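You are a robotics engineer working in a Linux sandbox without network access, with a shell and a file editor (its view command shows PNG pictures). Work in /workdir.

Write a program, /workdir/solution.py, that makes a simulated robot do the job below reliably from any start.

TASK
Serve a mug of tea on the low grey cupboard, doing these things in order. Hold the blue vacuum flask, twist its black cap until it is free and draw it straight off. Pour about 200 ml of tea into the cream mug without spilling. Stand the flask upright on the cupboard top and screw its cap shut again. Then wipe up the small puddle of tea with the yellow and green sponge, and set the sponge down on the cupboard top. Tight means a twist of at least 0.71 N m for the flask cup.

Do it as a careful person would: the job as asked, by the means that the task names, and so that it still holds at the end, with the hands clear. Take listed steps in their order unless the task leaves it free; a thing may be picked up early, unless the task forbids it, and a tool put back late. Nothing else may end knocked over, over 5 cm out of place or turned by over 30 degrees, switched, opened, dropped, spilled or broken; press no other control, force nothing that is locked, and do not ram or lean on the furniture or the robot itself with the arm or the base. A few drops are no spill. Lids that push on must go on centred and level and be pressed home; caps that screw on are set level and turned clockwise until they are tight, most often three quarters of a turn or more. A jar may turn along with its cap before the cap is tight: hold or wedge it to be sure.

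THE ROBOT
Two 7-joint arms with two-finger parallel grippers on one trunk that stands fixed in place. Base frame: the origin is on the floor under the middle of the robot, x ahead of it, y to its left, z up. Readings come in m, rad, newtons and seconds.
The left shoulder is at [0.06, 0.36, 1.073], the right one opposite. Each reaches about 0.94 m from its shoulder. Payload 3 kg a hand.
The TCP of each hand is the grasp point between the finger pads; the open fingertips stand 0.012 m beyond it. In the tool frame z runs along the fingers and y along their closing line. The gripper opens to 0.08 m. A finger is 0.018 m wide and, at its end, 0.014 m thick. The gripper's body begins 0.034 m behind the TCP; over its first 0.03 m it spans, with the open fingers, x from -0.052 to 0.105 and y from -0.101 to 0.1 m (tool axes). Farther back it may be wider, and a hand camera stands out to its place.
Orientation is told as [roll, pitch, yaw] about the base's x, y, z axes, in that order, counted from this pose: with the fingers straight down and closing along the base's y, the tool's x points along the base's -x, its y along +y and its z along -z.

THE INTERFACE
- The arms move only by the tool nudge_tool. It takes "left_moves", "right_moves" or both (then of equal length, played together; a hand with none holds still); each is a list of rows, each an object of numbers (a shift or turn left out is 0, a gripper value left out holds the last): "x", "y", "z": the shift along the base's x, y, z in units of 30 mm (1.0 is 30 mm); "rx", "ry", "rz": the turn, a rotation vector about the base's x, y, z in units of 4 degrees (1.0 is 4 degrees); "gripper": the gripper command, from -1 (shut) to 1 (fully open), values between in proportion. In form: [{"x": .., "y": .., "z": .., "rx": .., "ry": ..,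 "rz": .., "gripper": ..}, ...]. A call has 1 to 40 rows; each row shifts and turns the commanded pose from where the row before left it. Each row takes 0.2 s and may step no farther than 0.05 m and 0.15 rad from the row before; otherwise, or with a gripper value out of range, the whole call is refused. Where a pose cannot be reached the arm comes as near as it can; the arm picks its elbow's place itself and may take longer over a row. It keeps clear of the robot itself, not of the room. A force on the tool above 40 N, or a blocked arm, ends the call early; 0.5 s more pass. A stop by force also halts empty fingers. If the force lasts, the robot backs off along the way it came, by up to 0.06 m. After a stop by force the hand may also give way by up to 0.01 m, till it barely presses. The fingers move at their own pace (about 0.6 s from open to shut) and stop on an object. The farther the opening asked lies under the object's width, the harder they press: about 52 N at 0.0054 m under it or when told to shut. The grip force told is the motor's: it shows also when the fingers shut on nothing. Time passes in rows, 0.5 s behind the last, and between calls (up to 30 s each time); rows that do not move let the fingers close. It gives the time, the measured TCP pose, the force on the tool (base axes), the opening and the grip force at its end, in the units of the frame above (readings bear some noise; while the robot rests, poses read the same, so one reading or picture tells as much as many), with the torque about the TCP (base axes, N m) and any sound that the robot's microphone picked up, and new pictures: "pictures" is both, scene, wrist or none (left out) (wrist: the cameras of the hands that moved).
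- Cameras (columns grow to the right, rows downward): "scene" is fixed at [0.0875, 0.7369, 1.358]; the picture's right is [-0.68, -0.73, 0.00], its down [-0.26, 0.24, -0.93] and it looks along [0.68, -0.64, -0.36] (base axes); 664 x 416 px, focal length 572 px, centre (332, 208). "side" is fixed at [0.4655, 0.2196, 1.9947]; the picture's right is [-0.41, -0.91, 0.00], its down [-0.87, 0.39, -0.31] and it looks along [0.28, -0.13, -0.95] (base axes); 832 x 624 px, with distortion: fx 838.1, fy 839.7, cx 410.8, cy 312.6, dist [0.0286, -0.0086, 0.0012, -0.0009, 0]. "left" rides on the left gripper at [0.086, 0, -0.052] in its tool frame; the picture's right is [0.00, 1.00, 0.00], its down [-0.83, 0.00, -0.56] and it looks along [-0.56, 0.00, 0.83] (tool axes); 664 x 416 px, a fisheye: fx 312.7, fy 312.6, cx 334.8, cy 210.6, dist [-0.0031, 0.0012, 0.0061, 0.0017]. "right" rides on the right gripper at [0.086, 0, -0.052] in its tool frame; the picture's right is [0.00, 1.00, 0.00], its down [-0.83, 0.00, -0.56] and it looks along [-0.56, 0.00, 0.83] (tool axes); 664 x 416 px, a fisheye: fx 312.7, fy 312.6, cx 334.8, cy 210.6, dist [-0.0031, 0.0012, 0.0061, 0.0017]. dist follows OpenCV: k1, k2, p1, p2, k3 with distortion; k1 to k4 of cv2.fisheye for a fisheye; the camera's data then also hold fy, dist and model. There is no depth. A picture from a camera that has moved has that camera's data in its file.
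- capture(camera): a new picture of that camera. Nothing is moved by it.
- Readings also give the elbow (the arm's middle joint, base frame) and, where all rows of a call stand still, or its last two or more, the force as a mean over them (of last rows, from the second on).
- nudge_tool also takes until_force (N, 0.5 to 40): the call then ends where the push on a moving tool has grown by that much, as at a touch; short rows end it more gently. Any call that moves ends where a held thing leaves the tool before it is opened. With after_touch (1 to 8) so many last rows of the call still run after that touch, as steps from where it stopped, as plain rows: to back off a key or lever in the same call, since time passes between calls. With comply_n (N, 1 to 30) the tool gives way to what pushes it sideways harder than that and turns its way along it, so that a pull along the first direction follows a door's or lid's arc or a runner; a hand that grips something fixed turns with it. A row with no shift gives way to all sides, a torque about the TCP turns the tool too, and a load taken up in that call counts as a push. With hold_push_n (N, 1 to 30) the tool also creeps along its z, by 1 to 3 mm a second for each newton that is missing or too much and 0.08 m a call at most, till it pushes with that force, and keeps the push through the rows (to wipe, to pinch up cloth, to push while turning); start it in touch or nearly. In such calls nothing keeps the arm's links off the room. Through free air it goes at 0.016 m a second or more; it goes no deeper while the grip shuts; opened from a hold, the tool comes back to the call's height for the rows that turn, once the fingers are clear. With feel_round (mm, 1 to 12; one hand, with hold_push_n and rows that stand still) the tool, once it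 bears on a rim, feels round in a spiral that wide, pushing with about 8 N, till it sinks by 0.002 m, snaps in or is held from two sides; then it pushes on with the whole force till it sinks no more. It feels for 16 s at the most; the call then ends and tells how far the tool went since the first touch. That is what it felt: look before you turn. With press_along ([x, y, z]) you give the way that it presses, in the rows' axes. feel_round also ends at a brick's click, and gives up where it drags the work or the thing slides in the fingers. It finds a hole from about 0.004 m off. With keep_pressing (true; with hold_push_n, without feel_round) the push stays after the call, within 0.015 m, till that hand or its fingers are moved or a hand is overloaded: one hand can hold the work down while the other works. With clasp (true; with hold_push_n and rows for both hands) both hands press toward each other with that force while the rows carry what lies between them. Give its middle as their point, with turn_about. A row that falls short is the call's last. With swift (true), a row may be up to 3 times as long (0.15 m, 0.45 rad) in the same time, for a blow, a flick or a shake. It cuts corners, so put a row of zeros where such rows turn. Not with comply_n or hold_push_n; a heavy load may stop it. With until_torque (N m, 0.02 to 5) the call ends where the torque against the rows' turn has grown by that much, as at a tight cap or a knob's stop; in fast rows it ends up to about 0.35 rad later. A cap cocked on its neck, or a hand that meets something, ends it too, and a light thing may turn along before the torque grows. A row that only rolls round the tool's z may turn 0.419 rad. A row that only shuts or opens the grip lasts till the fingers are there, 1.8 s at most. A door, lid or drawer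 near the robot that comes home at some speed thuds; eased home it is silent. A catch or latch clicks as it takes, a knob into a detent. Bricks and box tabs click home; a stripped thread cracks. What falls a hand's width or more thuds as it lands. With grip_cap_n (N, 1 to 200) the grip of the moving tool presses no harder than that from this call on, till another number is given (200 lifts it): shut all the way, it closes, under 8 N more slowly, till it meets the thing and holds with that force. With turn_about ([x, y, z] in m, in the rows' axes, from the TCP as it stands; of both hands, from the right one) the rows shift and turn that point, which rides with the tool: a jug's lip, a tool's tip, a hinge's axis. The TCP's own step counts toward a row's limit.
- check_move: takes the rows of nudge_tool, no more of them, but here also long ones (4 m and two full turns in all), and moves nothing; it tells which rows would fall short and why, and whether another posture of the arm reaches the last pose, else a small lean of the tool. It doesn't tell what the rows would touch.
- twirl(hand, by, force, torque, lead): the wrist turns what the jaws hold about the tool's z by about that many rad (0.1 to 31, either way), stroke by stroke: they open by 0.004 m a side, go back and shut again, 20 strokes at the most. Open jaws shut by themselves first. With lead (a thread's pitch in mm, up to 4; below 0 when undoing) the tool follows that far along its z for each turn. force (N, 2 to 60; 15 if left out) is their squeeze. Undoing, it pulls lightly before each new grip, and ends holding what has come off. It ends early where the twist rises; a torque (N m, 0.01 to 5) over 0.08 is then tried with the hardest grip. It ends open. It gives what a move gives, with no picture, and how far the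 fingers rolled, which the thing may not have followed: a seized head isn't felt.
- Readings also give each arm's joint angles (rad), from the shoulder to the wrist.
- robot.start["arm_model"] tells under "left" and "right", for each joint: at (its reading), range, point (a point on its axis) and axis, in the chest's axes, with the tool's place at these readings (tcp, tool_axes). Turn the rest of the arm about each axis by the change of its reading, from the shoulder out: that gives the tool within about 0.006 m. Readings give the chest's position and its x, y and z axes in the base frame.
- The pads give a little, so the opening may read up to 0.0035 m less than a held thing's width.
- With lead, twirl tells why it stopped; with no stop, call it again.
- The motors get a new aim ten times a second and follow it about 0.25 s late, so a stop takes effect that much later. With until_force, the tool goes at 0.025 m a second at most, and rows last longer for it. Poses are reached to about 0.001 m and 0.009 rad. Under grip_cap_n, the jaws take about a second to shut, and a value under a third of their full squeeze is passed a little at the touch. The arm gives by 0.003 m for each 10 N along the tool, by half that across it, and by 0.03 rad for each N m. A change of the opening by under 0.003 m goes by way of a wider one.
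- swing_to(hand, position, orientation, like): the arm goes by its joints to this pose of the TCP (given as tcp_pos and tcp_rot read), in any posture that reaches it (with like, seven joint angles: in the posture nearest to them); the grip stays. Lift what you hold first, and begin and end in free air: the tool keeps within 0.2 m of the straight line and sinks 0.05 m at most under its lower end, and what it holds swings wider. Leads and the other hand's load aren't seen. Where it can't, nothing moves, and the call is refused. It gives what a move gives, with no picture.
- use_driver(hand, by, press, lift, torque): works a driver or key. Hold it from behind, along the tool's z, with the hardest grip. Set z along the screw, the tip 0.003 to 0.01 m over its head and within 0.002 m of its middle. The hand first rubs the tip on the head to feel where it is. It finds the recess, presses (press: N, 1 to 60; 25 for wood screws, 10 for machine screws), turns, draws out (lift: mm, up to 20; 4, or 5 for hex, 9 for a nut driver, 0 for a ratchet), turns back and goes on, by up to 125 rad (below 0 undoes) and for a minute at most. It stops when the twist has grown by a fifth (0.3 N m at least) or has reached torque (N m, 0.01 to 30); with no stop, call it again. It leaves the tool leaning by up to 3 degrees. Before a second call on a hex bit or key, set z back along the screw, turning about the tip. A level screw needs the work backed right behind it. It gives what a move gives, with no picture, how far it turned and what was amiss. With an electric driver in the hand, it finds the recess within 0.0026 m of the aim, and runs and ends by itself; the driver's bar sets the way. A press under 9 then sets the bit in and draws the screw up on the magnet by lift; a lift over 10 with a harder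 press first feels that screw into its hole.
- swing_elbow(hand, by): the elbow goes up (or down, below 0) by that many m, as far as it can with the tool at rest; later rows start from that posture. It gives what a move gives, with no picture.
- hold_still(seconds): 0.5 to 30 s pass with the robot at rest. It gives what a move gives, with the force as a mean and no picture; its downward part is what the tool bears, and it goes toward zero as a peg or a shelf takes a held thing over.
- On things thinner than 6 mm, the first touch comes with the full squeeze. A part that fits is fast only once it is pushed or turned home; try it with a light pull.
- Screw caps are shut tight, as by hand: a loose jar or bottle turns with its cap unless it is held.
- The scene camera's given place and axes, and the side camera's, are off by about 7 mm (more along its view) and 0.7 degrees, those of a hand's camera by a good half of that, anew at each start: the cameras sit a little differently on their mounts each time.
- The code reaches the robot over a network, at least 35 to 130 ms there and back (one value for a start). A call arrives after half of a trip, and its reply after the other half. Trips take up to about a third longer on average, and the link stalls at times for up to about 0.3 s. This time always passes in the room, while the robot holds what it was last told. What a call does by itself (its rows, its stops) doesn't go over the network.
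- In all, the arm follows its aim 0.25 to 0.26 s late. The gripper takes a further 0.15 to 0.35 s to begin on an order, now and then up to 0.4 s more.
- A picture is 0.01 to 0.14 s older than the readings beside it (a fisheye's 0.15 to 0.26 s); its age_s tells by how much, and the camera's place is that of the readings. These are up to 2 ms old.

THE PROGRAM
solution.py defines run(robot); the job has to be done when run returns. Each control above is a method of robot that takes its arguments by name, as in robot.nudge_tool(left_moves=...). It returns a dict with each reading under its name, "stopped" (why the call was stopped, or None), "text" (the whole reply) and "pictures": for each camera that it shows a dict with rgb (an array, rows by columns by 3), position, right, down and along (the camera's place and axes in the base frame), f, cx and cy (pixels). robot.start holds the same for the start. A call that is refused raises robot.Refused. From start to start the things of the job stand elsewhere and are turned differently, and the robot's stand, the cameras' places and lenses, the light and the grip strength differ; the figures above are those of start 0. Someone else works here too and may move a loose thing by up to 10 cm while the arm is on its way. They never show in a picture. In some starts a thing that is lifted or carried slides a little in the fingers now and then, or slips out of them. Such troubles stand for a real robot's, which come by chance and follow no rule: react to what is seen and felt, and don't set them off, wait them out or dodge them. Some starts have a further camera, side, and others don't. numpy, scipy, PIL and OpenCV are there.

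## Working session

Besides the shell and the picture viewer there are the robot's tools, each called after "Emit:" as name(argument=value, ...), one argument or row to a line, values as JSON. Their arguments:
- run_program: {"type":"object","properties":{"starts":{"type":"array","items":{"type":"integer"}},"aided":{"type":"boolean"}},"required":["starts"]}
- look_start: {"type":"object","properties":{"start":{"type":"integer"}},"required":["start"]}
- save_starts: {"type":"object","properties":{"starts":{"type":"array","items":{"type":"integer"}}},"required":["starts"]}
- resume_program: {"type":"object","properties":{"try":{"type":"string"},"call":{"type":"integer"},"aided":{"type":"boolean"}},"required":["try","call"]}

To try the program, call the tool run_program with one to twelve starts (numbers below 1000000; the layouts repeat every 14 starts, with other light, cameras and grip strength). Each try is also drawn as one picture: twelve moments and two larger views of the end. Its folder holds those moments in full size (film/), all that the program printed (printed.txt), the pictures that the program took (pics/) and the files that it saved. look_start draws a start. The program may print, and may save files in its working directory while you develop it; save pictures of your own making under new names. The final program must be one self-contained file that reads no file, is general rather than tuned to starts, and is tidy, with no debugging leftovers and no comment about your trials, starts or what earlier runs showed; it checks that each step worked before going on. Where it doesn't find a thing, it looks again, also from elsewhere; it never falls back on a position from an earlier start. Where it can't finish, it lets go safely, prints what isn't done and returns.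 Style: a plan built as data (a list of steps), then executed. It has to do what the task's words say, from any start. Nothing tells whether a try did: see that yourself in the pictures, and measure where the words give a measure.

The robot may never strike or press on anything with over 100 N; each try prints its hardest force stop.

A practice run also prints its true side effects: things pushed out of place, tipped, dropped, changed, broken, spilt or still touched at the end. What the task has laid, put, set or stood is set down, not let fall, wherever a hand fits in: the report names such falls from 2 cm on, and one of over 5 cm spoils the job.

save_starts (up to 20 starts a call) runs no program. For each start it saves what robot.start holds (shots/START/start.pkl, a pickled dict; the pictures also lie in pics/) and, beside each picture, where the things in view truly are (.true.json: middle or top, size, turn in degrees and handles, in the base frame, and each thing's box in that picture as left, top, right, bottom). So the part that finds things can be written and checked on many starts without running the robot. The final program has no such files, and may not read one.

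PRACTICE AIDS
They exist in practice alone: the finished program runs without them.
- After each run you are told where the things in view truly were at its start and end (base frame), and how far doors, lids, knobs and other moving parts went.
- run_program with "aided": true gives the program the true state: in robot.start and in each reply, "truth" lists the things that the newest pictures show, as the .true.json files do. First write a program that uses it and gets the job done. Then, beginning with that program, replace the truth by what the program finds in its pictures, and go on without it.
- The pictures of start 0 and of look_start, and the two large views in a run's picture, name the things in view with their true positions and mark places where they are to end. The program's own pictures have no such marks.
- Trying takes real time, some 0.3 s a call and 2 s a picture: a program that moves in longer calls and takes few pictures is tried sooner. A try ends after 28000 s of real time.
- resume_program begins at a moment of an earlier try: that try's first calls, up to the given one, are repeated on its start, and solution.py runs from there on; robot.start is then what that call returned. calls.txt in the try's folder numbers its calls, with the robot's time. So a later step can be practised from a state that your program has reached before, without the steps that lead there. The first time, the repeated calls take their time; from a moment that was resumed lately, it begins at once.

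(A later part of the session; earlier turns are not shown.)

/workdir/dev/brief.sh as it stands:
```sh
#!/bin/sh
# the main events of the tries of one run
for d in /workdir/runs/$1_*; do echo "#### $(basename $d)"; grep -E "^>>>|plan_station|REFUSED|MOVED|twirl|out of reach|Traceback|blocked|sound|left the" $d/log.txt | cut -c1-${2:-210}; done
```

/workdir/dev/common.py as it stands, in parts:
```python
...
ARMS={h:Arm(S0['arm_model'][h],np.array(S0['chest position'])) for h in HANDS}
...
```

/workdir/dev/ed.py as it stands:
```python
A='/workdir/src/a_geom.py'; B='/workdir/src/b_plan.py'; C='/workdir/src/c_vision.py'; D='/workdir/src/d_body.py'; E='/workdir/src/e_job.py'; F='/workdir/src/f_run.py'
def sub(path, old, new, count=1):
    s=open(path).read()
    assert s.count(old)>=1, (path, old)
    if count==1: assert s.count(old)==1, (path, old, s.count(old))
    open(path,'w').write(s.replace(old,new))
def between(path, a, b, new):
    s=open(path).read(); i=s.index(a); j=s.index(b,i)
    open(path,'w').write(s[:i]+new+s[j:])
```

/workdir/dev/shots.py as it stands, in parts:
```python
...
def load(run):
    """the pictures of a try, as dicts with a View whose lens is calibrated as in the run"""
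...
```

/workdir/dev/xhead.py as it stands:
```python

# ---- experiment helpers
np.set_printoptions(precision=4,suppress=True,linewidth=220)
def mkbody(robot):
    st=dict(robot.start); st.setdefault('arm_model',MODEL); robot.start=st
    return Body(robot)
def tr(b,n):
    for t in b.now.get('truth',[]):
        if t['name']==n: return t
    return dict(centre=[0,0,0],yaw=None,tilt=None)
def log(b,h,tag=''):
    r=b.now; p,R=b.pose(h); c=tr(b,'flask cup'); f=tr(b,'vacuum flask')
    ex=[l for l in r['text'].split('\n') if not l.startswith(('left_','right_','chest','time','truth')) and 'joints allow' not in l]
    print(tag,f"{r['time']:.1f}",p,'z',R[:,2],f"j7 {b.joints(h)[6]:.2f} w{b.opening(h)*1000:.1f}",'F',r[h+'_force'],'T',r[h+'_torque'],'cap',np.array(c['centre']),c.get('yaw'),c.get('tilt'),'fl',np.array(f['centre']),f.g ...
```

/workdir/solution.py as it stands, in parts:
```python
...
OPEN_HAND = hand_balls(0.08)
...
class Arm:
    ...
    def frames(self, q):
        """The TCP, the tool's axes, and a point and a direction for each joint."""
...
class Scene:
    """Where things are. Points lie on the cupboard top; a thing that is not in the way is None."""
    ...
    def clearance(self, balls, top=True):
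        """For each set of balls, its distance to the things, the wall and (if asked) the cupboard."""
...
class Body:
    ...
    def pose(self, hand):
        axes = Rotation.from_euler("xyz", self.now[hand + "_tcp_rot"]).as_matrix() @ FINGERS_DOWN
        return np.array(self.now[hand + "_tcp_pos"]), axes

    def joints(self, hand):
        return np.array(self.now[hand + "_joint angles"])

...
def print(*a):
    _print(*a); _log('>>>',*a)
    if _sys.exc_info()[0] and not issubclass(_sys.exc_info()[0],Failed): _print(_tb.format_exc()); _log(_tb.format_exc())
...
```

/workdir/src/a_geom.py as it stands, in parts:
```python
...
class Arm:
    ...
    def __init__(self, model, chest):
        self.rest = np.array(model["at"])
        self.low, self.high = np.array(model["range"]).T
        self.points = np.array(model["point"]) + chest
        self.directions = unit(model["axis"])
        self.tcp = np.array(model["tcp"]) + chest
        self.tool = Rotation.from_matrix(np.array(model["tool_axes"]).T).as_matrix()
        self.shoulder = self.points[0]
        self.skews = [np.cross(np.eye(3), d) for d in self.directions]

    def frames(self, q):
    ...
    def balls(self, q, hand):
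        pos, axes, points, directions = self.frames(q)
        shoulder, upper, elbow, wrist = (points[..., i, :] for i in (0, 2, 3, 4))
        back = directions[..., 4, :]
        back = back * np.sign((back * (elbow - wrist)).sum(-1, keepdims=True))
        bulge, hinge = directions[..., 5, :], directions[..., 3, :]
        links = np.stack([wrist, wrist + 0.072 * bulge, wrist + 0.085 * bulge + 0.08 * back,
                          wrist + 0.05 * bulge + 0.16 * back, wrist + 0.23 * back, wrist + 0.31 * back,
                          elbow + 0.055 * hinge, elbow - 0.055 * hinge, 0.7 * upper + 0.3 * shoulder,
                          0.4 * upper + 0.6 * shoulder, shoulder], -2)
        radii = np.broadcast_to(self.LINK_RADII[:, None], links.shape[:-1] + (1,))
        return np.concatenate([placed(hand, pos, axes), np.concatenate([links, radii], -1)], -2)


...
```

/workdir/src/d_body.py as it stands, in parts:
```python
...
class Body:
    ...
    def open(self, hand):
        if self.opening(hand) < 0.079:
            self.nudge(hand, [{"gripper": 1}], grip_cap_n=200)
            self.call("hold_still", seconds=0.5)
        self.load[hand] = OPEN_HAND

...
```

```bash
cd /workdir; dev/brief.sh 020 170
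```

```text
#### 020_start206
    plan_station right grasp az 90 spot [ 0.645 -0.054  0.799] az 90 cost 3.4 3.6s
48 75s set_flask_do nudge r [ 0.644 -0.057  0.965] j-2.5 w79.8 F[-0.14  0.04 -1.29] Tz-0.03 MOVED vacuum flask [ 0.644 -0.055  0.926]->[ 0.648 -0.055  0.926]
>>> could not bring the flask to the mug: the flask has slipped or met something
>>> 194 ml of tea are in the mug
193 467s screw_cap_sh twirl l [ 0.647 -0.054  1.043] j-2.0 w80.1 F[-0.2   0.04 -0.06] Tz0.01 fingers rolled: 5.794 strokes: 4 stopped: the twist at the wrist rose to the 
205 483s release_flas nudge r [ 0.646 -0.056  0.965] j-2.5 w80.1 F[ 0.08 -0.01 -0.05] Tz-0.01 MOVED vacuum flask [ 0.647 -0.054  0.927]->[ 0.643 -0.054  0.926]
>>> done
#### 020_start208
    plan_station right grasp az 90 spot [ 0.649 -0.001  0.806] az 90 cost 2.9 3.9s
>>> 193 ml of tea are in the mug
150 346s set_flask_do nudge r [ 0.65  -0.001  0.966] j-2.5 w79.9 F[-0.76 -0.45 -1.38] Tz0.0 MOVED vacuum flask [0.65  0.002 0.927]->[0.646 0.002 0.927]
165 394s screw_cap_sh twirl l [0.645 0.002 1.042] j-2.0 w79.9 F[-0.06 -0.25 -0.11] Tz-0.02 fingers rolled: 5.794 strokes: 4 stopped: the twist at the wrist rose to the to
177 410s release_flas nudge r [ 0.645 -0.001  0.966] j-2.5 w79.9 F[-0.1   0.02 -0.18] Tz0.03 MOVED vacuum flask [0.645 0.002 0.927]->[0.641 0.002 0.926]
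>>> done
#### 020_start209
    plan_station right grasp az -15 spot [ 0.657 -0.055  0.792] az 0 cost 5.5 1.8s
>>> 211 ml of tea are in the mug
186 471s screw_cap_sh twirl l [ 0.658 -0.053  1.045] j-2.0 w79.7 F[ 0.27  0.02 -0.16] Tz0.03 fingers rolled: 5.777 strokes: 4 stopped: the twist at the wrist rose to the 
233 564s release_spon nudge l [0.809 0.057 0.911] j0.3 w80.1 F[-0.1 -0.6 -0.7] Tz0.03 MOVED vacuum flask [ 0.658 -0.055  0.927]->[ 0.658 -0.052  0.926]
>>> done
#### 020_start211
    plan_station right grasp az 75 spot [ 0.645 -0.102  0.804] az 90 cost 4.4 2.4s
>>> 203 ml of tea are in the mug
175 453s screw_cap_sh twirl l [ 0.647 -0.104  1.04 ] j-2.0 w79.8 F[-0.21 -0.21  0.13] Tz-0.04 fingers rolled: 5.794 strokes: 4 stopped: the twist at the wrist rose to the
>>> done
#### 020_start213
    plan_station right grasp az 90 spot [0.667 0.005 0.807] az 90 cost 5.1 1.6s
>>> 203 ml of tea are in the mug
177 481s screw_cap_sh twirl l [0.67  0.004 1.041] j-2.0 w79.9 F[-0.44 -0.01 -0.01] Tz0.0 fingers rolled: 5.794 strokes: 4 stopped: the twist at the wrist rose to the torq
210 526s go swing l [0.862 0.101 0.955] j-1.4 w80.0 F[-0.2  0.   0.6] Tz-0.01 the left forearm leant on something, up to 43 N hardest press of base, trunk or arm so far: 
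>>> could not take the sponge: the left arm was stopped (stopped (left hand): the arm was blocked (forearm on something outside); the commanded pose is now the measured o
217 537s go swing l [0.864 0.103 0.954] j-1.4 w80.0 F[-0.2  0.5 -0.6] Tz-0.01 the left forearm leant on something, up to 58 N hardest press of base, trunk or arm so far: 
>>> could not take the sponge: the left arm was stopped (stopped (left hand): the arm was blocked (forearm on something outside); the commanded pose is now the measured o
224 547s go swing l [0.864 0.103 0.954] j-1.4 w80.0 F[-0.2  0.2 -0.7] Tz-0.01 the left forearm leant on something, up to 59 N hardest press of base, trunk or arm so far: 
>>> could not take the sponge: the left arm was stopped (stopped (left hand): the arm was blocked (forearm on something outside); the commanded pose is now the measured o
231 557s go swing l [0.864 0.104 0.954] j-1.4 w80.0 F[ 0.4 -0.3 -0.1] Tz-0.01 the left forearm leant on something, up to 43 N hardest press of base, trunk or arm so far: 
>>> could not take the sponge: the left arm was stopped (stopped (left hand): the arm was blocked (forearm on something outside); the commanded pose is now the measured o
238 567s go swing l [0.864 0.104 0.955] j-1.4 w80.0 F[ 0.  -0.6  0.1] Tz0.03 the left forearm leant on something, up to 44 N hardest press of base, trunk or arm so far: 5
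>>> could not take the sponge: the left arm was stopped (stopped (left hand): the arm was blocked (forearm on something outside); the commanded pose is now the measured o
>>> not done: take the sponge; wipe the puddle; set the sponge down; see that the sponge lies on the top; leave the top dry; draw the hands back
#### 020_start218
    plan_station left grasp az -60 spot [ 0.765 -0.122  0.801] az -75 cost 7.5 3.4s
>>> 196 ml of tea are in the mug
185 450s screw_cap_sh twirl r [ 0.763 -0.126  1.044] j-0.1 w71.4 F[ 1.7 -1.8 -0.9] Tz-0.9 flask c@[-1  1 12] t0 y155.0 stops so far: 1, the hardest at 40 N stopped: the f
202 470s release_flas nudge l [ 0.761 -0.119  0.965] j-2.4 w79.9 F[0.47 0.2  0.23] Tz0.04 MOVED vacuum flask [ 0.763 -0.126  0.926]->[ 0.758 -0.126  0.926] stops so far: 
>>> done
#### 020_start221
    plan_station left grasp az -90 spot [ 0.727 -0.113  0.802] az -90 cost 2.5 3.5s
>>> 211 ml of tea are in the mug
156 416s screw_cap_sh twirl r [ 0.733 -0.11   1.04 ] j-1.0 w79.9 F[ 0.15 -0.29 -0.1 ] Tz-0.01 fingers rolled: 6.004 strokes: 5 stopped: the twist at the wrist rose to the
>>> done
#### 020_start224
    plan_station left grasp az -75 spot [ 0.702 -0.253  0.793] az -75 cost 4.8 4.6s
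>>> 211 ml of tea are in the mug
155 382s set_flask_do nudge l [ 0.701 -0.253  0.962] j-2.5 w80.1 F[ 0.24  0.05 -1.  ] Tz-0.01 MOVED vacuum flask [ 0.702 -0.257  0.927]->[ 0.705 -0.255  0.926]
172 446s screw_cap_sh twirl r [ 0.705 -0.253  1.039] j-1.0 w80.3 F[-0.1   0.15 -0.08] Tz0.01 fingers rolled: 5.847 strokes: 5 stopped: the twist at the wrist rose to the 
>>> done
#### 020_start226
    plan_station right grasp az 75 spot [ 0.662 -0.086  0.778] az 90 cost 3.7 3.5s
>>> 219 ml of tea are in the mug
179 476s screw_cap_sh twirl l [ 0.664 -0.085  1.043] j-2.0 w80.4 F[-0.55  0.62  0.19] Tz-0.01 fingers rolled: 5.794 strokes: 4 stopped: the twist at the wrist rose to the
192 493s release_flas nudge r [ 0.664 -0.091  0.965] j-2.5 w80.2 F[0.04 0.22 0.2 ] Tz-0.01 MOVED vacuum flask [ 0.664 -0.083  0.927]->[ 0.661 -0.084  0.926]
>>> done
#### 020_start228
    plan_station right grasp az 75 spot [ 0.697 -0.002  0.802] az 90 cost 3.4 3.1s
>>> 199 ml of tea are in the mug
171 426s screw_cap_sh twirl l [ 0.698 -0.001  1.043] j-2.0 w79.9 F[-0.06  0.05 -0.1 ] Tz0.0 fingers rolled: 5.952 strokes: 4 stopped: the twist at the wrist rose to the t
>>> done
#### 020_start229
    plan_station right grasp az 90 spot [ 0.638 -0.073  0.801] az 60 cost 7.5 4.1s
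>>> could not stand the flask where both hands reach it: the flask has slipped or met something
>>> could not stand the flask where both hands reach it: the flask has slipped or met something
>>> 228 ml of tea are in the mug
188 442s set_flask_do nudge r [ 0.637 -0.077  0.97 ] j-2.8 w80.2 F[-0.31 -0.42 -2.29] Tz-0.01 MOVED vacuum flask [ 0.639 -0.075  0.927]->[ 0.635 -0.074  0.927]
190 445s close_on_fla nudge r [ 0.616 -0.112  0.965] j-2.8 w80.2 F[-0.4 -0.4  0.4] Tz-0.01 MOVED vacuum flask [ 0.635 -0.074  0.927]->[ 0.632 -0.079  0.926]
203 491s screw_cap_sh twirl l [ 0.632 -0.078  1.043] j-1.9 w80.0 F[0.24 0.32 0.08] Tz0.01 fingers rolled: 5.794 strokes: 4 stopped: the twist at the wrist rose to the tor
>>> done
#### 020_start233
    plan_station left grasp az -45 spot [ 0.722 -0.001  0.801] az -105 cost 5.5 5.1s
>>> 190 ml of tea are in the mug
155 398s set_flask_do nudge l [0.724 0.    0.966] j-2.2 w80.1 F[-0.46 -0.23 -1.73] Tz0.04 MOVED vacuum flask [ 0.723 -0.003  0.927]->[ 0.719 -0.002  0.927]
157 401s close_on_fla nudge l [0.736 0.039 0.963] j-2.2 w80.1 F[ 0.1 -0.4 -0.9] Tz-0.04 MOVED vacuum flask [ 0.719 -0.002  0.927]->[0.721 0.001 0.926]
172 462s screw_cap_sh twirl r [0.718 0.002 1.043] j-0.9 w80.2 F[ 0.01 -0.15  0.2 ] Tz0.01 fingers rolled: 5.847 strokes: 5 stopped: the twist at the wrist rose to the tor
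185 480s release_flas nudge l [0.72  0.003 0.966] j-2.2 w80.0 F[ 0.15  0.62 -0.4 ] Tz0.01 MOVED vacuum flask [0.719 0.001 0.927]->[0.723 0.    0.926]
>>> done
```

```bash
cd /workdir; sed -n '/== look at the puddle/,$p' runs/020_start213/log.txt | head -32 | cut -c1-200; echo; sed -n '/== look for the sponge/,/== leave/p' runs/020_start209/log.txt | cut -c1-200; echo;  sed -n '/== set the cap on/,/== let go of the flask/p' runs/020_start218/log.txt | cut -c1-240
```

```text
== look at the puddle
195 505s go swing r [ 0.67  -0.064  1.065] j-2.3 w79.8 F[-0.7  0.9 -0.2] Tz0.01
196 508s go swing r [ 0.58  -0.167  1.164] j-1.2 w79.8 F[-0.9  0.7  0.4] Tz0.01
197 510s go swing r [ 0.5   -0.36   1.282] j-0.0 w79.8 F[-0.5 -0.3 -0.3] Tz-0.01
198 511s go swing r [ 0.5   -0.36   1.282] j-0.0 w79.8 F[ 0.5 -0.3  0.8] Tz-0.03
199 512s take_viewpoi swing l [0.629 0.29  1.152] j0.0 w80.0 F[-0.2  0.  -0.4] Tz0.02
200 514s take_viewpoi swing l [0.694 0.197 0.998] j0.1 w80.0 F[0.1 0.6 0.8] Tz0.01
    find_puddle 576 [0.719 0.191 0.799] 0.1s
== look for the sponge
203 516s go swing r [ 0.5   -0.36   1.282] j-0.0 w79.8 F[ 0.  -0.2 -0.3] Tz0.0
204 518s take_viewpoi swing l [0.792 0.142 1.007] j0.0 w80.0 F[-0.2  0.8  0.1] Tz0.0
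205 520s take_viewpoi swing l [0.847 0.103 0.998] j0.0 w80.0 F[-0.1 -0.9  0.4] Tz0.01
    find_sponge [0.873 0.097 0.799] err [-3  1 -1] 0.34 0.69
== take the sponge
208 522s go swing r [ 0.5   -0.36   1.282] j-0.0 w79.8 F[ 0.7  0.1 -0.1] Tz-0.01
209 525s go swing l [0.856 0.105 0.95 ] j-1.0 w80.0 F[0.5 0.3 0.6] Tz-0.01
210 526s go swing l [0.862 0.101 0.955] j-1.4 w80.0 F[-0.2  0.   0.6] Tz-0.01 the left forearm leant on something, up to 43 N hardest press of base, trunk or arm so far: 42 N stops so far: 1 stopped (
>>> could not take the sponge: the left arm was stopped (stopped (left hand): the arm was blocked (forearm on something outside); the commanded pose is now the measured one)
== look for the sponge
211 528s go swing r [ 0.5   -0.36   1.282] j-0.0 w79.8 F[ 0.1 -0.2 -0.6] Tz0.0 the left forearm leant on something, up to 6 N hardest press of base, trunk or arm so far: 42 N stops so far: 1
212 530s take_viewpoi swing l [0.851 0.103 0.998] j0.0 w80.0 F[-0.1 -0.2  0.9] Tz0.02 the left forearm leant on something, up to 5 N hardest press of base, trunk or arm so far: 42 N stops so far: 1
213 531s <genexpr> hold_ hardest press of base, trunk or arm so far: 42 N stops so far: 1
    find_sponge [0.873 0.097 0.799] err [-3  1 -1] 0.34 0.69
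== take the sponge
215 533s go swing r [ 0.5   -0.36   1.282] j-0.0 w79.8 F[ 0.3  0.2 -0.2] Tz-0.03 hardest press of base, trunk or arm so far: 42 N stops so far: 1
216 535s go swing l [0.859 0.107 0.95 ] j-1.1 w80.0 F[ 0.  -0.5  0.1] Tz0.0 hardest press of base, trunk or arm so far: 42 N stops so far: 1
217 537s go swing l [0.864 0.103 0.954] j-1.4 w80.0 F[-0.2  0.5 -0.6] Tz-0.01 the left forearm leant on something, up to 58 N hardest press of base, trunk or arm so far: 58 N stops so far: 2 stopped (
>>> could not take the sponge: the left arm was stopped (stopped (left hand): the arm was blocked (forearm on something outside); the commanded pose is now the measured one)
== look for the sponge
218 538s go swing r [ 0.5   -0.36   1.282] j-0.0 w79.8 F[-0.5  0.1  0. ] Tz0.03 the left forearm leant on something, up to 4 N hardest press of base, trunk or arm so far: 58 N stops so far: 2
219 540s take_viewpoi swing l [0.852 0.104 0.998] j0.0 w80.0 F[-0.5  0.1 -0.5] Tz-0.03 the left forearm leant on something, up to 5 N hardest press of base, trunk or arm so far: 58 N stops so far: 2
220 542s <genexpr> hold_ hardest press of base, trunk or arm so far: 58 N stops so far: 2

== look for the sponge
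211 504s take_viewpoi swing l [0.76  0.101 1.004] j0.1 w80.0 F[-0.4 -0.5 -0.8] Tz0.02
212 506s take_viewpoi swing l [0.803 0.063 1.   ] j0.1 w80.0 F[ 0.2 -0.4  0.9] Tz0.02
    find_sponge [0.818 0.056 0.801] err [-2 -1  1] 2.96 0.70
== take the sponge
215 509s go swing l [0.81  0.057 0.911] j0.3 w80.0 F[-0.8 -0.5  0.1] Tz-0.01
    find_sponge [0.817 0.056 0.801] err [-3 -1  1] 2.96 0.72
218 512s take_sponge nudge l [0.818 0.055 0.851] j0.3 w80.0 F[-0.1  0.1  0.1] Tz0.0
219 514s straddle_spo nudge l [0.818 0.056 0.825] j0.3 w80.0 F[-0.8  0.  -0.3] Tz-0.04
221 520s take_sponge nudge l [0.818 0.057 0.826] j0.3 w40.2 F[ 0.   -0.04  0.71] Tz0.0 sponge@[0 0 9] tNone
== wipe the puddle
223 524s wipe nudge l [0.757 0.177 0.844] j-0.4 w37.1 F[-0.3 -0.7 -0.9] Tz0.03 sponge@[ 0  0 12] tNone
224 526s wipe nudge l [0.759 0.178 0.827] j-0.4 w37.0 F[-0.6  0.5  0.1] Tz0.02 sponge@[ 0  0 10] tNone stopped in row 6 (left hand): the force on the tool changed by as much
225 531s wipe nudge l [0.693 0.102 0.823] j-0.2 w37.0 F[1.6 2.1 3.2] Tz-0.02 sponge@[-1  1  7] tNone
226 541s wipe nudge l [0.685 0.108 0.823] j-0.2 w37.0 F[2.2 1.  2.7] Tz0.04 sponge@[-1  1  7] tNone
227 554s wipe nudge l [0.741 0.191 0.823] j-0.4 w37.0 F[-0.5 -1.8  3.4] Tz0.02 sponge@[-1 -1  7] tNone
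228 555s wipe nudge l [0.742 0.194 0.838] j-0.4 w36.6 F[ 0.8 -0.1 -0.3] Tz0.0 sponge@[ 0  0 11] tNone
== set the sponge down
229 558s lay_sponge_d nudge l [0.818 0.056 0.845] j0.3 w36.6 F[-1.5  0.9 -0.1] Tz0.03 sponge@[ 0 -1 12] tNone
230 560s release_spon nudge l [0.818 0.055 0.826] j0.3 w37.0 F[-0.4  0.3  2. ] Tz-0.03 sponge@[ 0  0 10] tNone stopped in row 7 (left hand): the force on the tool changed by as much
231 562s release_spon nudge l [0.818 0.055 0.826] j0.3 w80.1 F[ 0.26 -0.03  0.49] Tz-0.03
233 564s release_spon nudge l [0.809 0.057 0.911] j0.3 w80.1 F[-0.1 -0.6 -0.7] Tz0.03 MOVED vacuum flask [ 0.658 -0.055  0.927]->[ 0.658 -0.052  0.926]
== see that the sponge lies on the top
234 566s take_viewpoi swing l [0.796 0.065 1.   ] j0.1 w80.1 F[-0.6 -0.2  0. ] Tz0.01
    find_sponge [0.818 0.054 0.801] err [-2 -1  1] 2.97 0.72
== leave the top dry

== set the cap on
176 405s go swing r [ 0.716 -0.216  1.142] j-0.9 w71.3 F[ 1.  -1.1 -1.1] Tz-0.01 flask c@[-2  1 10] t15 y-176.0
177 406s go swing r [ 0.762 -0.122  1.121] j-0.0 w71.3 F[ 0.5  0.2 -0.7] Tz0.02 flask c@[-2  0 10] t1 y147.0
178 407s reach_over_f nudge r [ 0.762 -0.122  1.12 ] j-0.0 w71.3 F[0.4 0.1 0.7] Tz0.03 flask c@[-2  0 10] t1 y146.0
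179 410s seat_cap nudge r [ 0.762 -0.122  1.096] j-0.0 w71.3 F[-0.7  0.4  1. ] Tz0.0 flask c@[-2  0 10] t0 y147.0 stopped in row 9 (right hand): the force on the tool changed by as muc
180 419s seat_cap nudge r [ 0.76  -0.125  1.046] j-0.0 w71.3 F[ 0.44 -0.06  4.36] Tz-0.03 flask c@[-3  0 10] t0 y147.0 the right tool went since the first touch: [-0.0014, -0.0025, -0.0503] stopped in row 5 (right hand): it sank and bears a
181 420s seat_cap nudge r [ 0.76  -0.125  1.046] j-0.0 w71.4 F[ 0.4 -0.7  0.9] Tz0.01 flask c@[-3  0 10] t0 y147.0 stopped in row 2 (right hand): the force on the tool changed by as muc
== screw the cap shut
182 421s screw_cap_sh nudge r [ 0.76  -0.125  1.046] j-0.0 w80.1 F[ 0.14 -0.15  0.  ] Tz0.01
183 422s screw_cap_sh hold_ l [ 0.761 -0.119  0.965] j-2.4 w72.2 F[ 0.55 -0.09 -0.18] Tz0.0 vacuum @[38  0  6] t0
184 423s screw_cap_sh nudge r [ 0.761 -0.125  1.047] j-0.0 w80.1 F[-0.7  0.  -0.3] Tz0.02
185 450s screw_cap_sh twirl r [ 0.763 -0.126  1.044] j-0.1 w71.4 F[ 1.7 -1.8 -0.9] Tz-0.9 flask c@[-1  1 12] t0 y155.0 stops so far: 1, the hardest at 40 N stopped: the force on the tool passed its limit at 40 N (the readings  fingers rolle
186 451s screw_cap_sh nudge r [ 0.762 -0.126  1.044] j-0.1 w71.5 F[ 1.29 -1.98  0.26] Tz-0.97 flask c@[-1  0 12] t0 y155.0 stops so far: 1, the hardest at 40 N
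187 452s screw_cap_sh hold_ r [ 0.762 -0.126  1.044] j-0.1 w71.5 F[ 1.28 -2.17  0.16] Tz-0.96 flask c@[-1  0 12] t0 y155.0 l [ 0.76  -0.118  0.965] j-2.4 w71.3 F[-1.01  2.28  0.54] Tz0.93 vacuum @[38  0  8] t0 stops so far: 1, the hardest a
188 453s screw_cap_sh nudge r [ 0.762 -0.125  1.044] j-0.1 w71.5 F[ 1.7 -3.8  0.1] Tz-0.72 flask c@[ 0  0 12] t0 y154.0 stops so far: 1, the hardest at 40 N
189 454s screw_cap_sh nudge r [ 0.762 -0.125  1.044] j-0.1 w71.5 F[ 0.2 -2.  -0.5] Tz-0.45 flask c@[-1  0 12] t0 y154.0 stops so far: 1, the hardest at 40 N
190 455s screw_cap_sh nudge r [ 0.762 -0.125  1.044] j-0.1 w71.5 F[ 1.3 -1.4  0.3] Tz-0.21 flask c@[ 0  0 12] t0 y153.0 stops so far: 1, the hardest at 40 N
191 456s screw_cap_sh nudge r [ 0.762 -0.125  1.044] j-0.1 w71.5 F[-0.1 -1.2  0.5] Tz-0.08 flask c@[ 0  0 12] t0 y153.0 stops so far: 1, the hardest at 40 N
192 457s screw_cap_sh nudge r [ 0.762 -0.125  1.044] j-0.1 w71.5 F[ 0.9 -1.1  0.8] Tz0.17 flask c@[ 0  0 12] t0 y153.0 stops so far: 1, the hardest at 40 N
193 458s screw_cap_sh nudge r [ 0.763 -0.125  1.044] j-0.1 w71.5 F[-1.6 -2.9  1.1] Tz0.49 flask c@[-1  0 12] t0 y152.0 stops so far: 1, the hardest at 40 N
194 459s screw_cap_sh nudge r [ 0.762 -0.125  1.044] j-0.1 w71.5 F[-0.4 -2.7  0.7] Tz0.68 flask c@[ 0  0 12] t0 y152.0 stops so far: 1, the hardest at 40 N
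195 460s screw_cap_sh nudge r [ 0.762 -0.125  1.044] j-0.1 w71.5 F[-3.3 -3.   0.3] Tz0.82 flask c@[ 0  0 12] t0 y151.0 stops so far: 1, the hardest at 40 N
196 460s screw_cap_sh nudge r [ 0.762 -0.124  1.044] j-0.0 w71.5 F[-1.3 -3.2  0.4] Tz1.02 flask c@[ 0  0 12] t0 y150.0 stops so far: 1, the hardest at 40 N
== let go of the cap
197 462s release_cap nudge r [ 0.762 -0.125  1.044] j-0.1 w80.0 F[ 0.22 -0.43 -0.19] Tz0.02 stops so far: 1, the hardest at 40 N
198 463s release_cap hold_ l [ 0.761 -0.119  0.965] j-2.4 w71.3 F[0.16 0.84 0.59] Tz0.04 vacuum @[39  0  8] t0 stops so far: 1, the hardest at 40 N
199 465s release_cap nudge r [ 0.763 -0.124  1.12 ] j-0.0 w80.0 F[-1.4 -0.7  0.3] Tz-0.02 stops so far: 1, the hardest at 40 N
200 466s go swing r [ 0.662 -0.261  1.242] j-0.0 w80.0 F[-0.5 -0.1  1.1] Tz0.0 stops so far: 1, the hardest at 40 N
201 469s go swing r [ 0.501 -0.359  1.282] j0.0 w80.0 F[0.6 0.3 0.4] Tz-0.01 stops so far: 1, the hardest at 40 N
== let go of the flask
```

View /workdir/runs/020_start213/film.png

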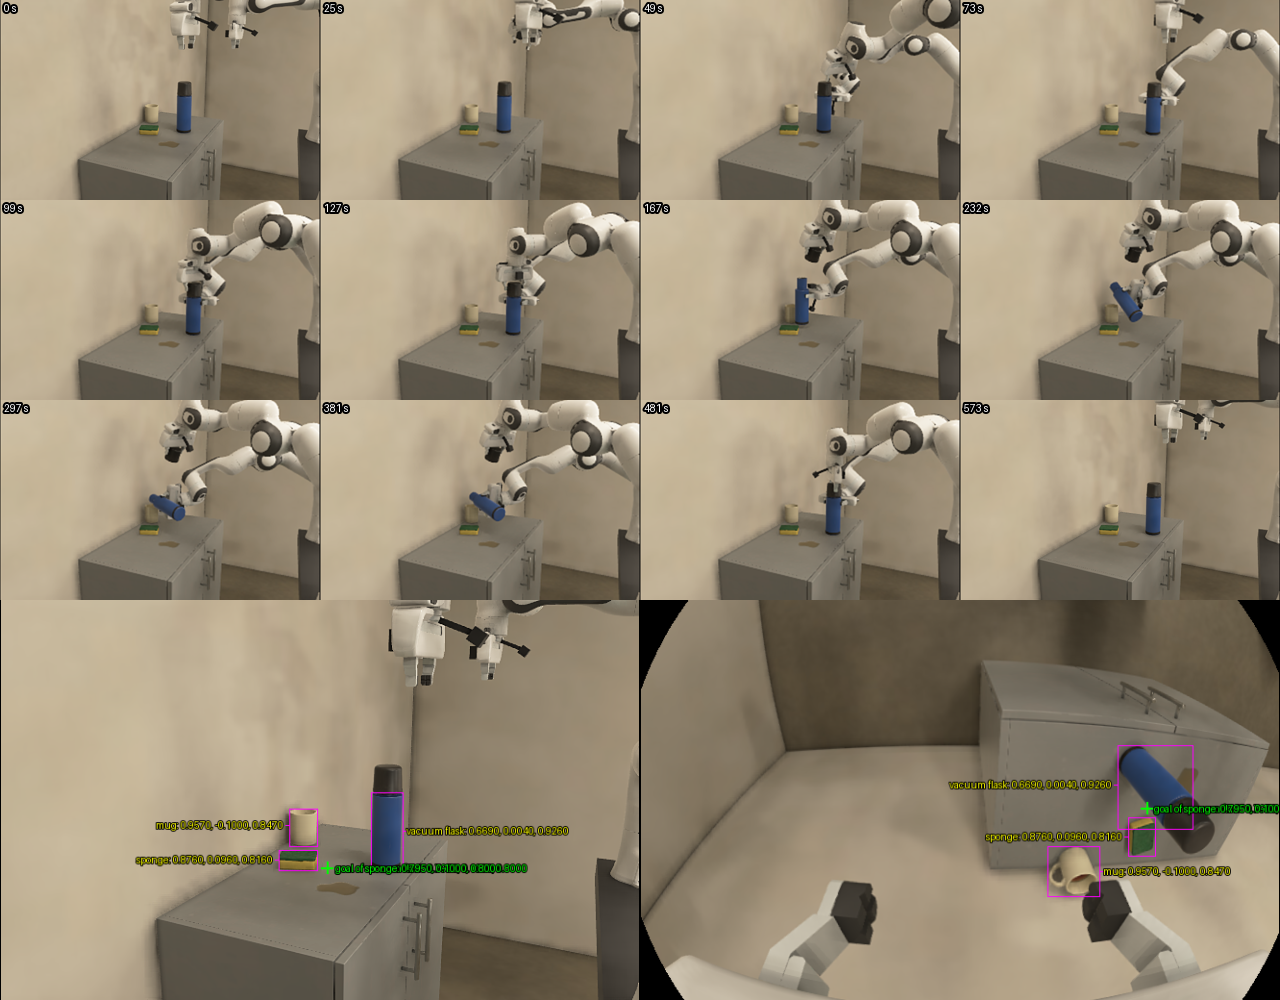

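```bash
cd /workdir; cat > dev/x21.py <<'EOF'
def run(robot):
    b=mkbody(robot); h='left'
    log(b,h,'start'); print(b.joints(h)); p,R=b.pose(h); print(R, 'lean',np.degrees(np.arccos(-R[2,2])))
    balls=b.arms[h].balls(b.joints(h),OPEN_HAND); print(balls[-11:]); print(b.arms[h].frames(b.joints(h))[2])
    f=np.array(tr(b,'vacuum flask')['centre']); f[2]=0.8
    sc=Scene(np.array([0.795,0.1,0.8]),0.0,f,np.array([0.957,-0.1,0.8]))
    print(sc.clearance(balls[:,None]).round(3))
    print(b.now['text'][-700:])
    for c in ('scene','left','right','side'):
        try: cv2.imwrite(c+'_x.png',cv2.resize(robot.capture(camera=c)['pictures'][c]['rgb'][...,::-1],None,fx=1.6,fy=1.6))
        except Exception as e: print(c,e)
EOF
cat src/[a-f]_*.py dev/model.py dev/xhead.py dev/x21.py > solution.py
```

```text
(no output)
```

Emit:
resume_program(
  try="020_start213",
  call=210,
  aided=true,
)

```text
start 213: the program ran to its end; ended at 527 s after 4 calls; force stops 0; side effects: flask/cap is still touched; sponge was laid on the spill, not wiped over it; picture: runs/021_start213/film.png
truly, at the start (base frame, m): vacuum flask middle [0.722, -0.004, 0.926], turned 50.0 degrees; mug middle [0.957, -0.1, 0.847], turned -76.0 degrees; low cupboard top top [0.795, 0.1, 0.8], turned -90.0 degrees; sponge middle [0.876, 0.096, 0.816]; flask cup middle [0.722, -0.004, 1.032], turned 50.0 degrees
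truly, at the end (base frame, m): vacuum flask middle [0.668, 0.004, 0.927], turned 47.0 degrees; mug middle [0.957, -0.1, 0.847], turned -76.0 degrees; low cupboard top top [0.795, 0.1, 0.8], turned -90.0 degrees; sponge middle [0.876, 0.096, 0.816]; flask cup middle [0.667, 0.004, 1.032], turned 46.0 degrees
start 526.4 [0.8617 0.101  0.9548] z [ 0.334   0.0789 -0.9393] j7 -1.38 w80.0 F [-0.5, 0.1, 0.1] T [-0.03, 0.03, 0.0] cap [0.667 0.004 1.032] 46.0 1 fl [0.668 0.004 0.927] 47.0 1 the left forearm leant on something, up to 43 N hardest press of base, trunk or arm so far: 42 N stops so far: 1 stopped (left hand): the arm was blocked (forearm on something outside); the commanded pose is now t
[ 0.222  1.004  0.234  0.916 -0.463  0.974 -1.377]
[[ 0.3018  0.8929  0.334 ]
 [ 0.9351 -0.3456  0.0789]
 [ 0.1859  0.2885 -0.9393]] lean 20.0722834475447
[[0.7208 0.1307 1.1271 0.056 ]
 [0.7544 0.192  1.1443 0.058 ]
 [0.6913 0.2338 1.1733 0.045 ]
 [0.6058 0.2347 1.1909 0.05  ]
 [0.5219 0.219  1.2016 0.06  ]
 [0.4527 0.2497 1.2275 0.06  ]
 [0.3763 0.3238 1.1644 0.065 ]
 [0.3394 0.2225 1.1859 0.065 ]
 [0.242  0.3189 1.1919 0.065 ]
 [0.164  0.3365 1.141  0.065 ]
 [0.06   0.36   1.0731 0.07  ]]
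[[0.06   0.36   1.0731]
 [0.06   0.36   1.0731]
 [0.3201 0.3013 1.2428]
 [0.3578 0.2732 1.1751]
 [0.7208 0.1307 1.1271]
 [0.7208 0.1307 1.1271]
 [0.8285 0.0937 1.0483]]
[0.101 0.111 0.125 0.13  0.106 0.082 0.058 0.087 0.102 0.123 0.098 0.065 0.102 0.129 0.11  0.091 0.085 0.089 0.103 0.128 0.133 0.127 0.079 0.122 0.103 0.08  0.078 0.08  0.091 0.052 0.058 0.062 0.129 0.177 0.188 0.201
 0.272 0.343 0.312 0.443 0.465 0.509]
0.916, -0.463, 0.974, -1.377]
left_elbow: [0.3577, 0.2747, 1.177]
right_tcp_pos: [0.4997, -0.3602, 1.2816]
right_tcp_rot: [-0.003, -0.005, 0.0]
right_force: [-1.4, -0.2, 0.0]
right_torque: [0.0, -0.03, 0.02]
right_grip_width: 0.0801
right_grip_force: 0.1
right_joint angles: [-0.04, -0.351, 0.031, 1.902, 0.009, 1.587, -0.009]
right_elbow: [0.0306, -0.3548, 1.397]
the left forearm leant on something, up to 43 N
chest position: [-0.0, 0.0, 1.0731]
chest axes: [[1.0, 0.0, 0.0002], [0.0, 1.0, 0.0], [-0.0002, 0.0, 1.0]]
hardest press of base, trunk or arm so far: 42 N
stops so far: 1
stopped (left hand): the arm was blocked (forearm on something outside); the commanded pose is now the measured one
```

Emit:
resume_program(
  try="020_start209",
  call=231,
  aided=true,
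)

```text
start 209: the program ran to its end; ended at 562 s after 4 calls; force stops 0; side effects: flask/cap is still touched; picture: runs/022_start209/film.png
truly, at the start (base frame, m): vacuum flask middle [0.82, -0.175, 0.926], turned -33.0 degrees; mug middle [0.816, -0.29, 0.847], turned -172.0 degrees; low cupboard top top [0.795, 0.05, 0.8], turned -90.0 degrees; sponge middle [0.82, 0.057, 0.816]; flask cup middle [0.82, -0.175, 1.032], turned -33.0 degrees
truly, at the end (base frame, m): vacuum flask middle [0.658, -0.055, 0.927], turned -18.0 degrees; mug middle [0.816, -0.29, 0.847], turned -172.0 degrees; low cupboard top top [0.795, 0.05, 0.8], turned -90.0 degrees; sponge middle [0.82, 0.055, 0.816]; flask cup middle [0.657, -0.057, 1.032], turned -16.0 degrees
truly, parts that move: left low cupboard door turns from 0 (shut) to 108 (open) degrees: 0 at the start, 0 to 0 on the way, 0 at the end
start 561.7 [0.8181 0.055  0.8259] z [ 0.2101 -0.0374 -0.977 ] j7 0.29 w80.3 F [-0.5, -0.8, 0.2] T [-0.01, 0.01, 0.03] cap [ 0.657 -0.057  1.032] -16.0 1 fl [ 0.658 -0.055  0.927] -18.0 1
[ 0.339  1.096  0.084  1.035 -0.161  0.806  0.293]
[[-0.9619  0.1751  0.2101]
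 [ 0.1711  0.9846 -0.0374]
 [-0.2133  0.     -0.977 ]] lean 12.318592595312712
[[0.6979 0.1022 1.011  0.056 ]
 [0.73   0.1665 1.0155 0.058 ]
 [0.6739 0.206  1.0586 0.045 ]
 [0.5964 0.2027 1.0987 0.05  ]
 [0.52   0.1825 1.1326 0.06  ]
 [0.4581 0.2104 1.1749 0.06  ]
 [0.3786 0.2985 1.1401 0.065 ]
 [0.3381 0.1966 1.1483 0.065 ]
 [0.2456 0.2946 1.174  0.065 ]
 [0.1661 0.3226 1.1307 0.065 ]
 [0.0601 0.36   1.0729 0.07  ]]
[[0.0601 0.36   1.0729]
 [0.0601 0.36   1.0729]
 [0.3251 0.2665 1.2173]
 [0.3584 0.2475 1.1442]
 [0.6979 0.1022 1.011 ]
 [0.6979 0.1022 1.011 ]
 [0.797  0.0587 0.9245]]
[0.059 0.059 0.059 0.059 0.059 0.059 0.059 0.069 0.079 0.079 0.079 0.079 0.041 0.079 0.071 0.092 0.085 0.078 0.074 0.014 0.028 0.042 0.068 0.058 0.062 0.014 0.028 0.042 0.119 0.058 0.062 0.069 0.137 0.179 0.18  0.187
 0.255 0.325 0.314 0.43  0.457 0.508]
-0.31, 0.36]
left_torque: [-0.01, 0.01, 0.03]
left_grip_width: 0.0803
left_grip_force: 0.1
left_joint angles: [0.339, 1.096, 0.084, 1.035, -0.161, 0.806, 0.293]
left_elbow: [0.3573, 0.2459, 1.1423]
right_tcp_pos: [0.4999, -0.36, 1.2812]
right_tcp_rot: [0.002, 0.001, 0.003]
right_force: [-0.9, -0.3, 0.3]
right_mean force: [0.06, -0.08, 0.15]
right_torque: [-0.01, -0.01, -0.01]
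right_grip_width: 0.0802
right_grip_force: 0.0
right_joint angles: [0.005, -0.347, -0.003, 1.897, 0.0, 1.593, -0.002]
right_elbow: [0.0316, -0.3613, 1.3988]
left joints allow a turn about the tool's z of: [4.189, -1.92]
chest position: [0.0001, 0.0, 1.0729]
chest axes: [[1.0, 0.0, 0.0], [0.0, 1.0, 0.0], [0.0, 0.0, 1.0]]
```

```bash
cd /workdir; ls runs/021_start213 runs/022_start209; python -c "
import cv2,numpy as np
a=[cv2.imread(f'runs/{r}/{c}_x.png') for r in ('021_start213','022_start209') for c in ('scene','right')]
a=[cv2.resize(x,(900,564)) for x in a]
cv2.imwrite('z.png',np.vstack([np.hstack(a[:2]),np.hstack(a[2:])]))"
```

```text
runs/021_start213:
calls.txt
film
film.png
left_x.png
pics
printed.txt
right_x.png
scene_x.png
side_x.png
solution.py

runs/022_start209:
calls.txt
film
film.png
left_x.png
pics
printed.txt
right_x.png
scene_x.png
side_x.png
solution.py
```

View /workdir/z.png

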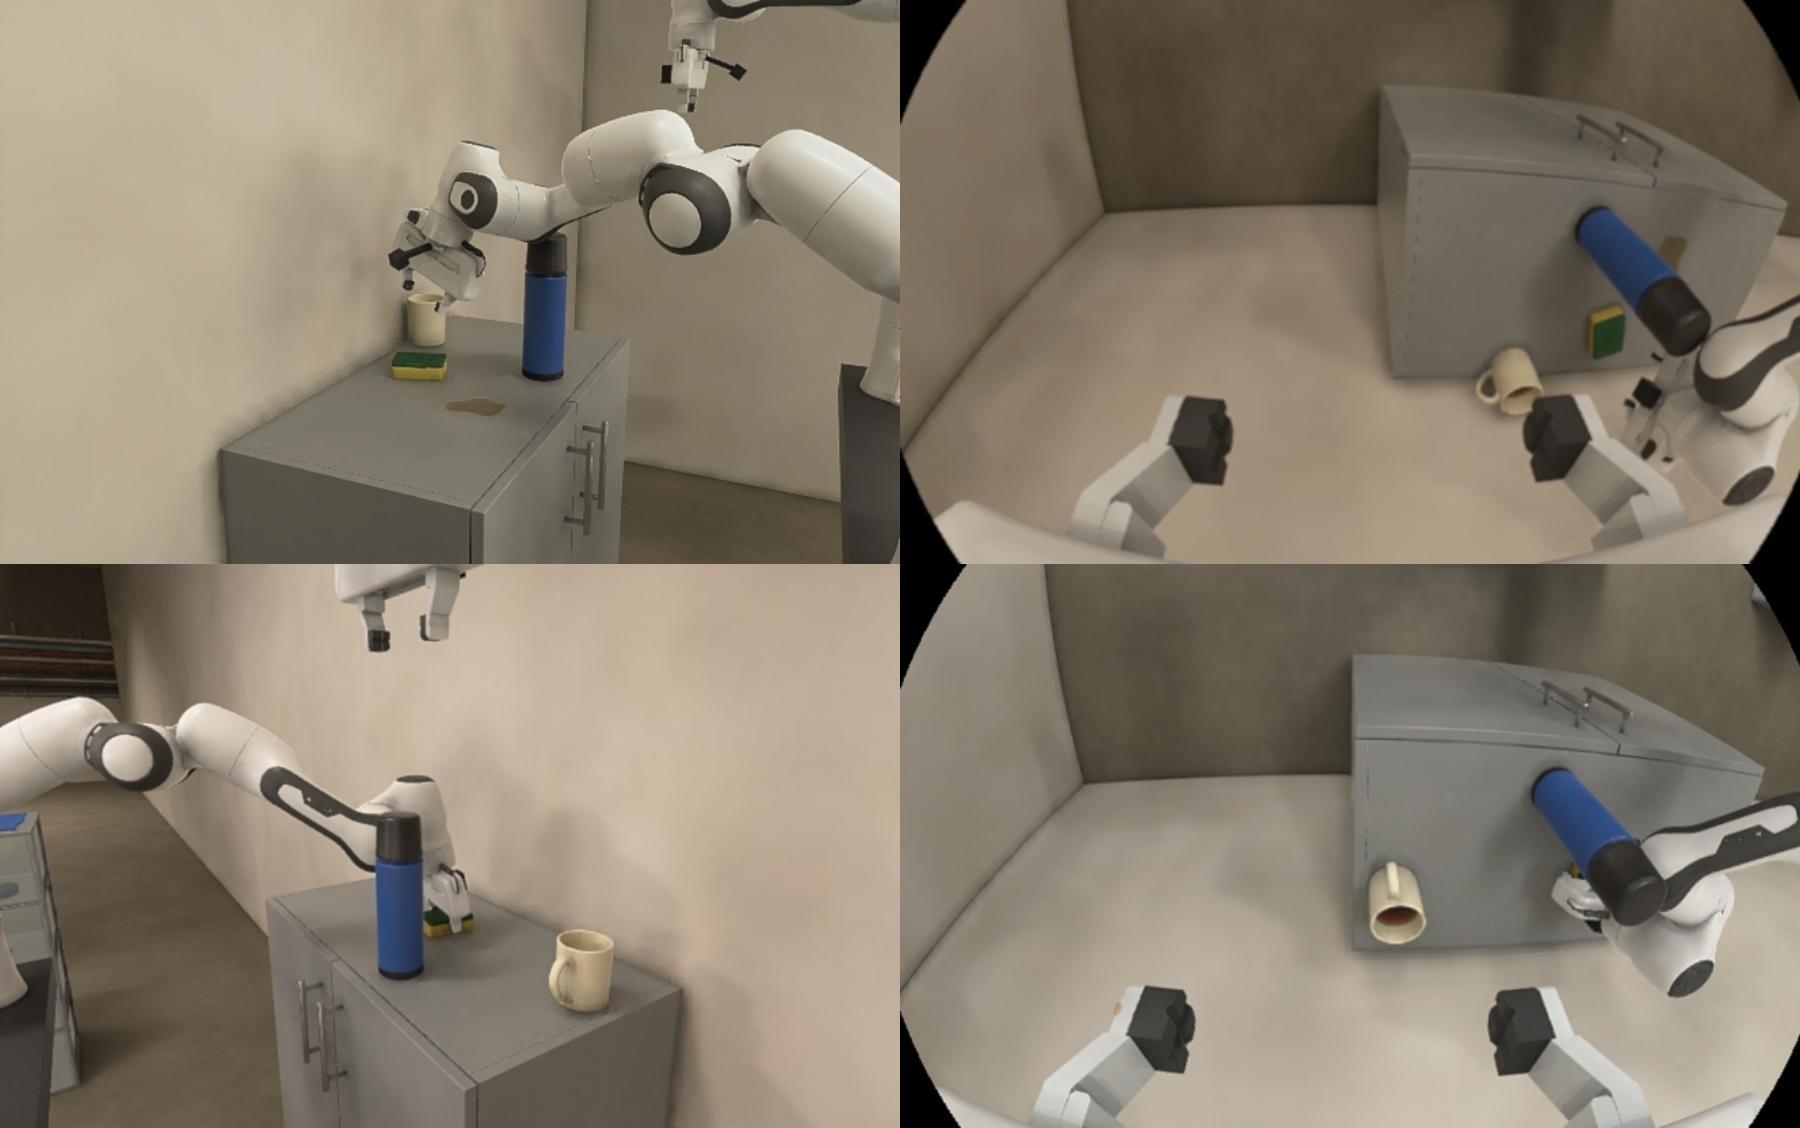

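```bash
cd /workdir; ls runs/021_start213/pics runs/022_start209/pics; cat runs/021_start213/pics/*side*.json | head -c 700; cat dev/common.py | head -40
```

```text
runs/021_start213/pics:
253_scene.json
253_scene.png
254_left.json
254_left.png
255_right.json
255_right.png
256_side.json
256_side.png

runs/022_start209/pics:
275_scene.json
275_scene.png
276_left.json
276_left.png
277_right.json
277_right.png
278_side.json
278_side.png
{"position": [0.5963, -0.035, 2.0041], "right": [0.183, -0.9831, 0.0], "down": [-0.9627, -0.1792, -0.2026], "along": [0.1992, 0.0371, -0.9793], "f": 654.4, "cx": 410.8, "cy": 312.6, "fy": 655.8, "dist": [0.0286, -0.0086, 0.0012, -0.0009, 0], "model": "radial", "age_s": 0.039}import pickle,json,glob,sys,time
for f in sorted(glob.glob('/workdir/src/[a-z]_*.py')): exec(compile(open(f).read(),f,'exec'))
np.set_printoptions(precision=3,suppress=True,linewidth=180)
def truth(i):
    T={}
    for f in glob.glob(f'/workdir/shots/{i%14}/pics/*.true.json'):
        for t in json.load(open(f))['things']: T[t['name']]=t
    return T
S0=pickle.load(open('/workdir/shots/0/start.pkl','rb'))
ARMS={h:Arm(S0['arm_model'][h],np.array(S0['chest position'])) for h in HANDS}
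def sponge_yaw(t):
    c=np.array(t['corners'])[:,:2]; e=[c[1]-c[0],c[2]-c[1]]; e=max(e,key=norm); return np.arctan2(e[1],e[0])
def true_scene(T):
    top=np.array(T['low cupboard top']['top'])+[0.005,0,0]
    f=lambda n:np.r_[T[n]['centre'][:2],0.8]
    return Scene(top,0.0,f('vacuum flask'),f('mug')-0.019*heading(np.radians(T['mug']['yaw'])),np.radians(T['mug']['yaw']),f('sponge'),sponge_yaw(T['sponge']),top+[-0.08,0.092,0]+np.vstack([ring(0.04,12),ring(0.02,6)])*[1.15,0.9,1])
```

```bash
cd /workdir/dev; python - <<'EOF'
from ed import *
sub(A,'''        self.shoulder = self.points[0]
''','''        self.shoulder = self.points[0]
        self.mirror = np.sign(self.directions[0, 2])  # one arm is the mirror image of the other
''')
sub(A,"bulge, hinge = directions[..., 5, :], directions[..., 3, :]","bulge, hinge = self.mirror * directions[..., 5, :], directions[..., 3, :]")
EOF
cat > v9.py <<'EOF'
from common import *
def draw(png,qs):
    im=cv2.imread(png); c=json.load(open(png[:-3]+'json')); S=2; im=cv2.resize(im,None,fx=S,fy=S)
    R=np.stack([c[k] for k in('right','down','along')],1)
    for h,q in qs.items():
        for b in ARMS[h].balls(np.array(q),OPEN_HAND):
            l=(b[:3]-c['position'])@R
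            if l[2]<0.1: continue
            cv2.circle(im,(int(S*(c['cx']+c['f']*l[0]/l[2])),int(S*(c['cy']+c['f']*l[1]/l[2]))),int(S*c['f']*b[3]/l[2]),(0,0,255),1)
    return im
qr=[-0.04, -0.351, 0.031, 1.902, 0.009, 1.587, -0.009]
a=draw('/workdir/runs/021_start213/pics/256_side.png',dict(left=[ 0.222,1.004,0.234,0.916,-0.463,0.974,-1.377],right=qr))
b=draw('/workdir/runs/022_start209/pics/278_side.png',dict(left=[ 0.339,1.096,0.084,1.035,-0.161,0.806,0.293],right=qr))
c=draw('/workdir/runs/021_start213/pics/253_scene.png',dict(left=[ 0.222,1.004,0.234,0.916,-0.463,0.974,-1.377],right=qr))
d=draw('/workdir/runs/022_start209/pics/275_scene.png',dict(left=[ 0.339,1.096,0.084,1.035,-0.161,0.806,0.293],right=qr))
cv2.imwrite('/workdir/z.png',np.vstack([np.hstack([cv2.resize(x,(960,720),interpolation=cv2.INTER_AREA) for x in (a,b)]),np.hstack([cv2.resize(x,(960,601),interpolation=cv2.INTER_AREA) for x in (c,d)])]))
for q,f in (([ 0.222,1.004,0.234,0.916,-0.463,0.974,-1.377],[0.669,0.004,0.8]),([ 0.339,1.096,0.084,1.035,-0.161,0.806,0.293],[0.658,-0.052,0.8])):
    sc=Scene(np.array([0.795,0.1,0.8]),0.0,np.array(f),np.array([0.957,-0.1,0.8]))
    print(sc.clearance(ARMS['left'].balls(np.array(q),OPEN_HAND)[-11:,None]).round(3))
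EOF
python v9.py
```

```text
[ 0.061 -0.004  0.049  0.127  0.202  0.272  0.343  0.313  0.444  0.465  0.509]
[ 0.066 -0.005  0.039  0.111  0.184  0.252  0.325  0.312  0.43   0.457  0.509]
```

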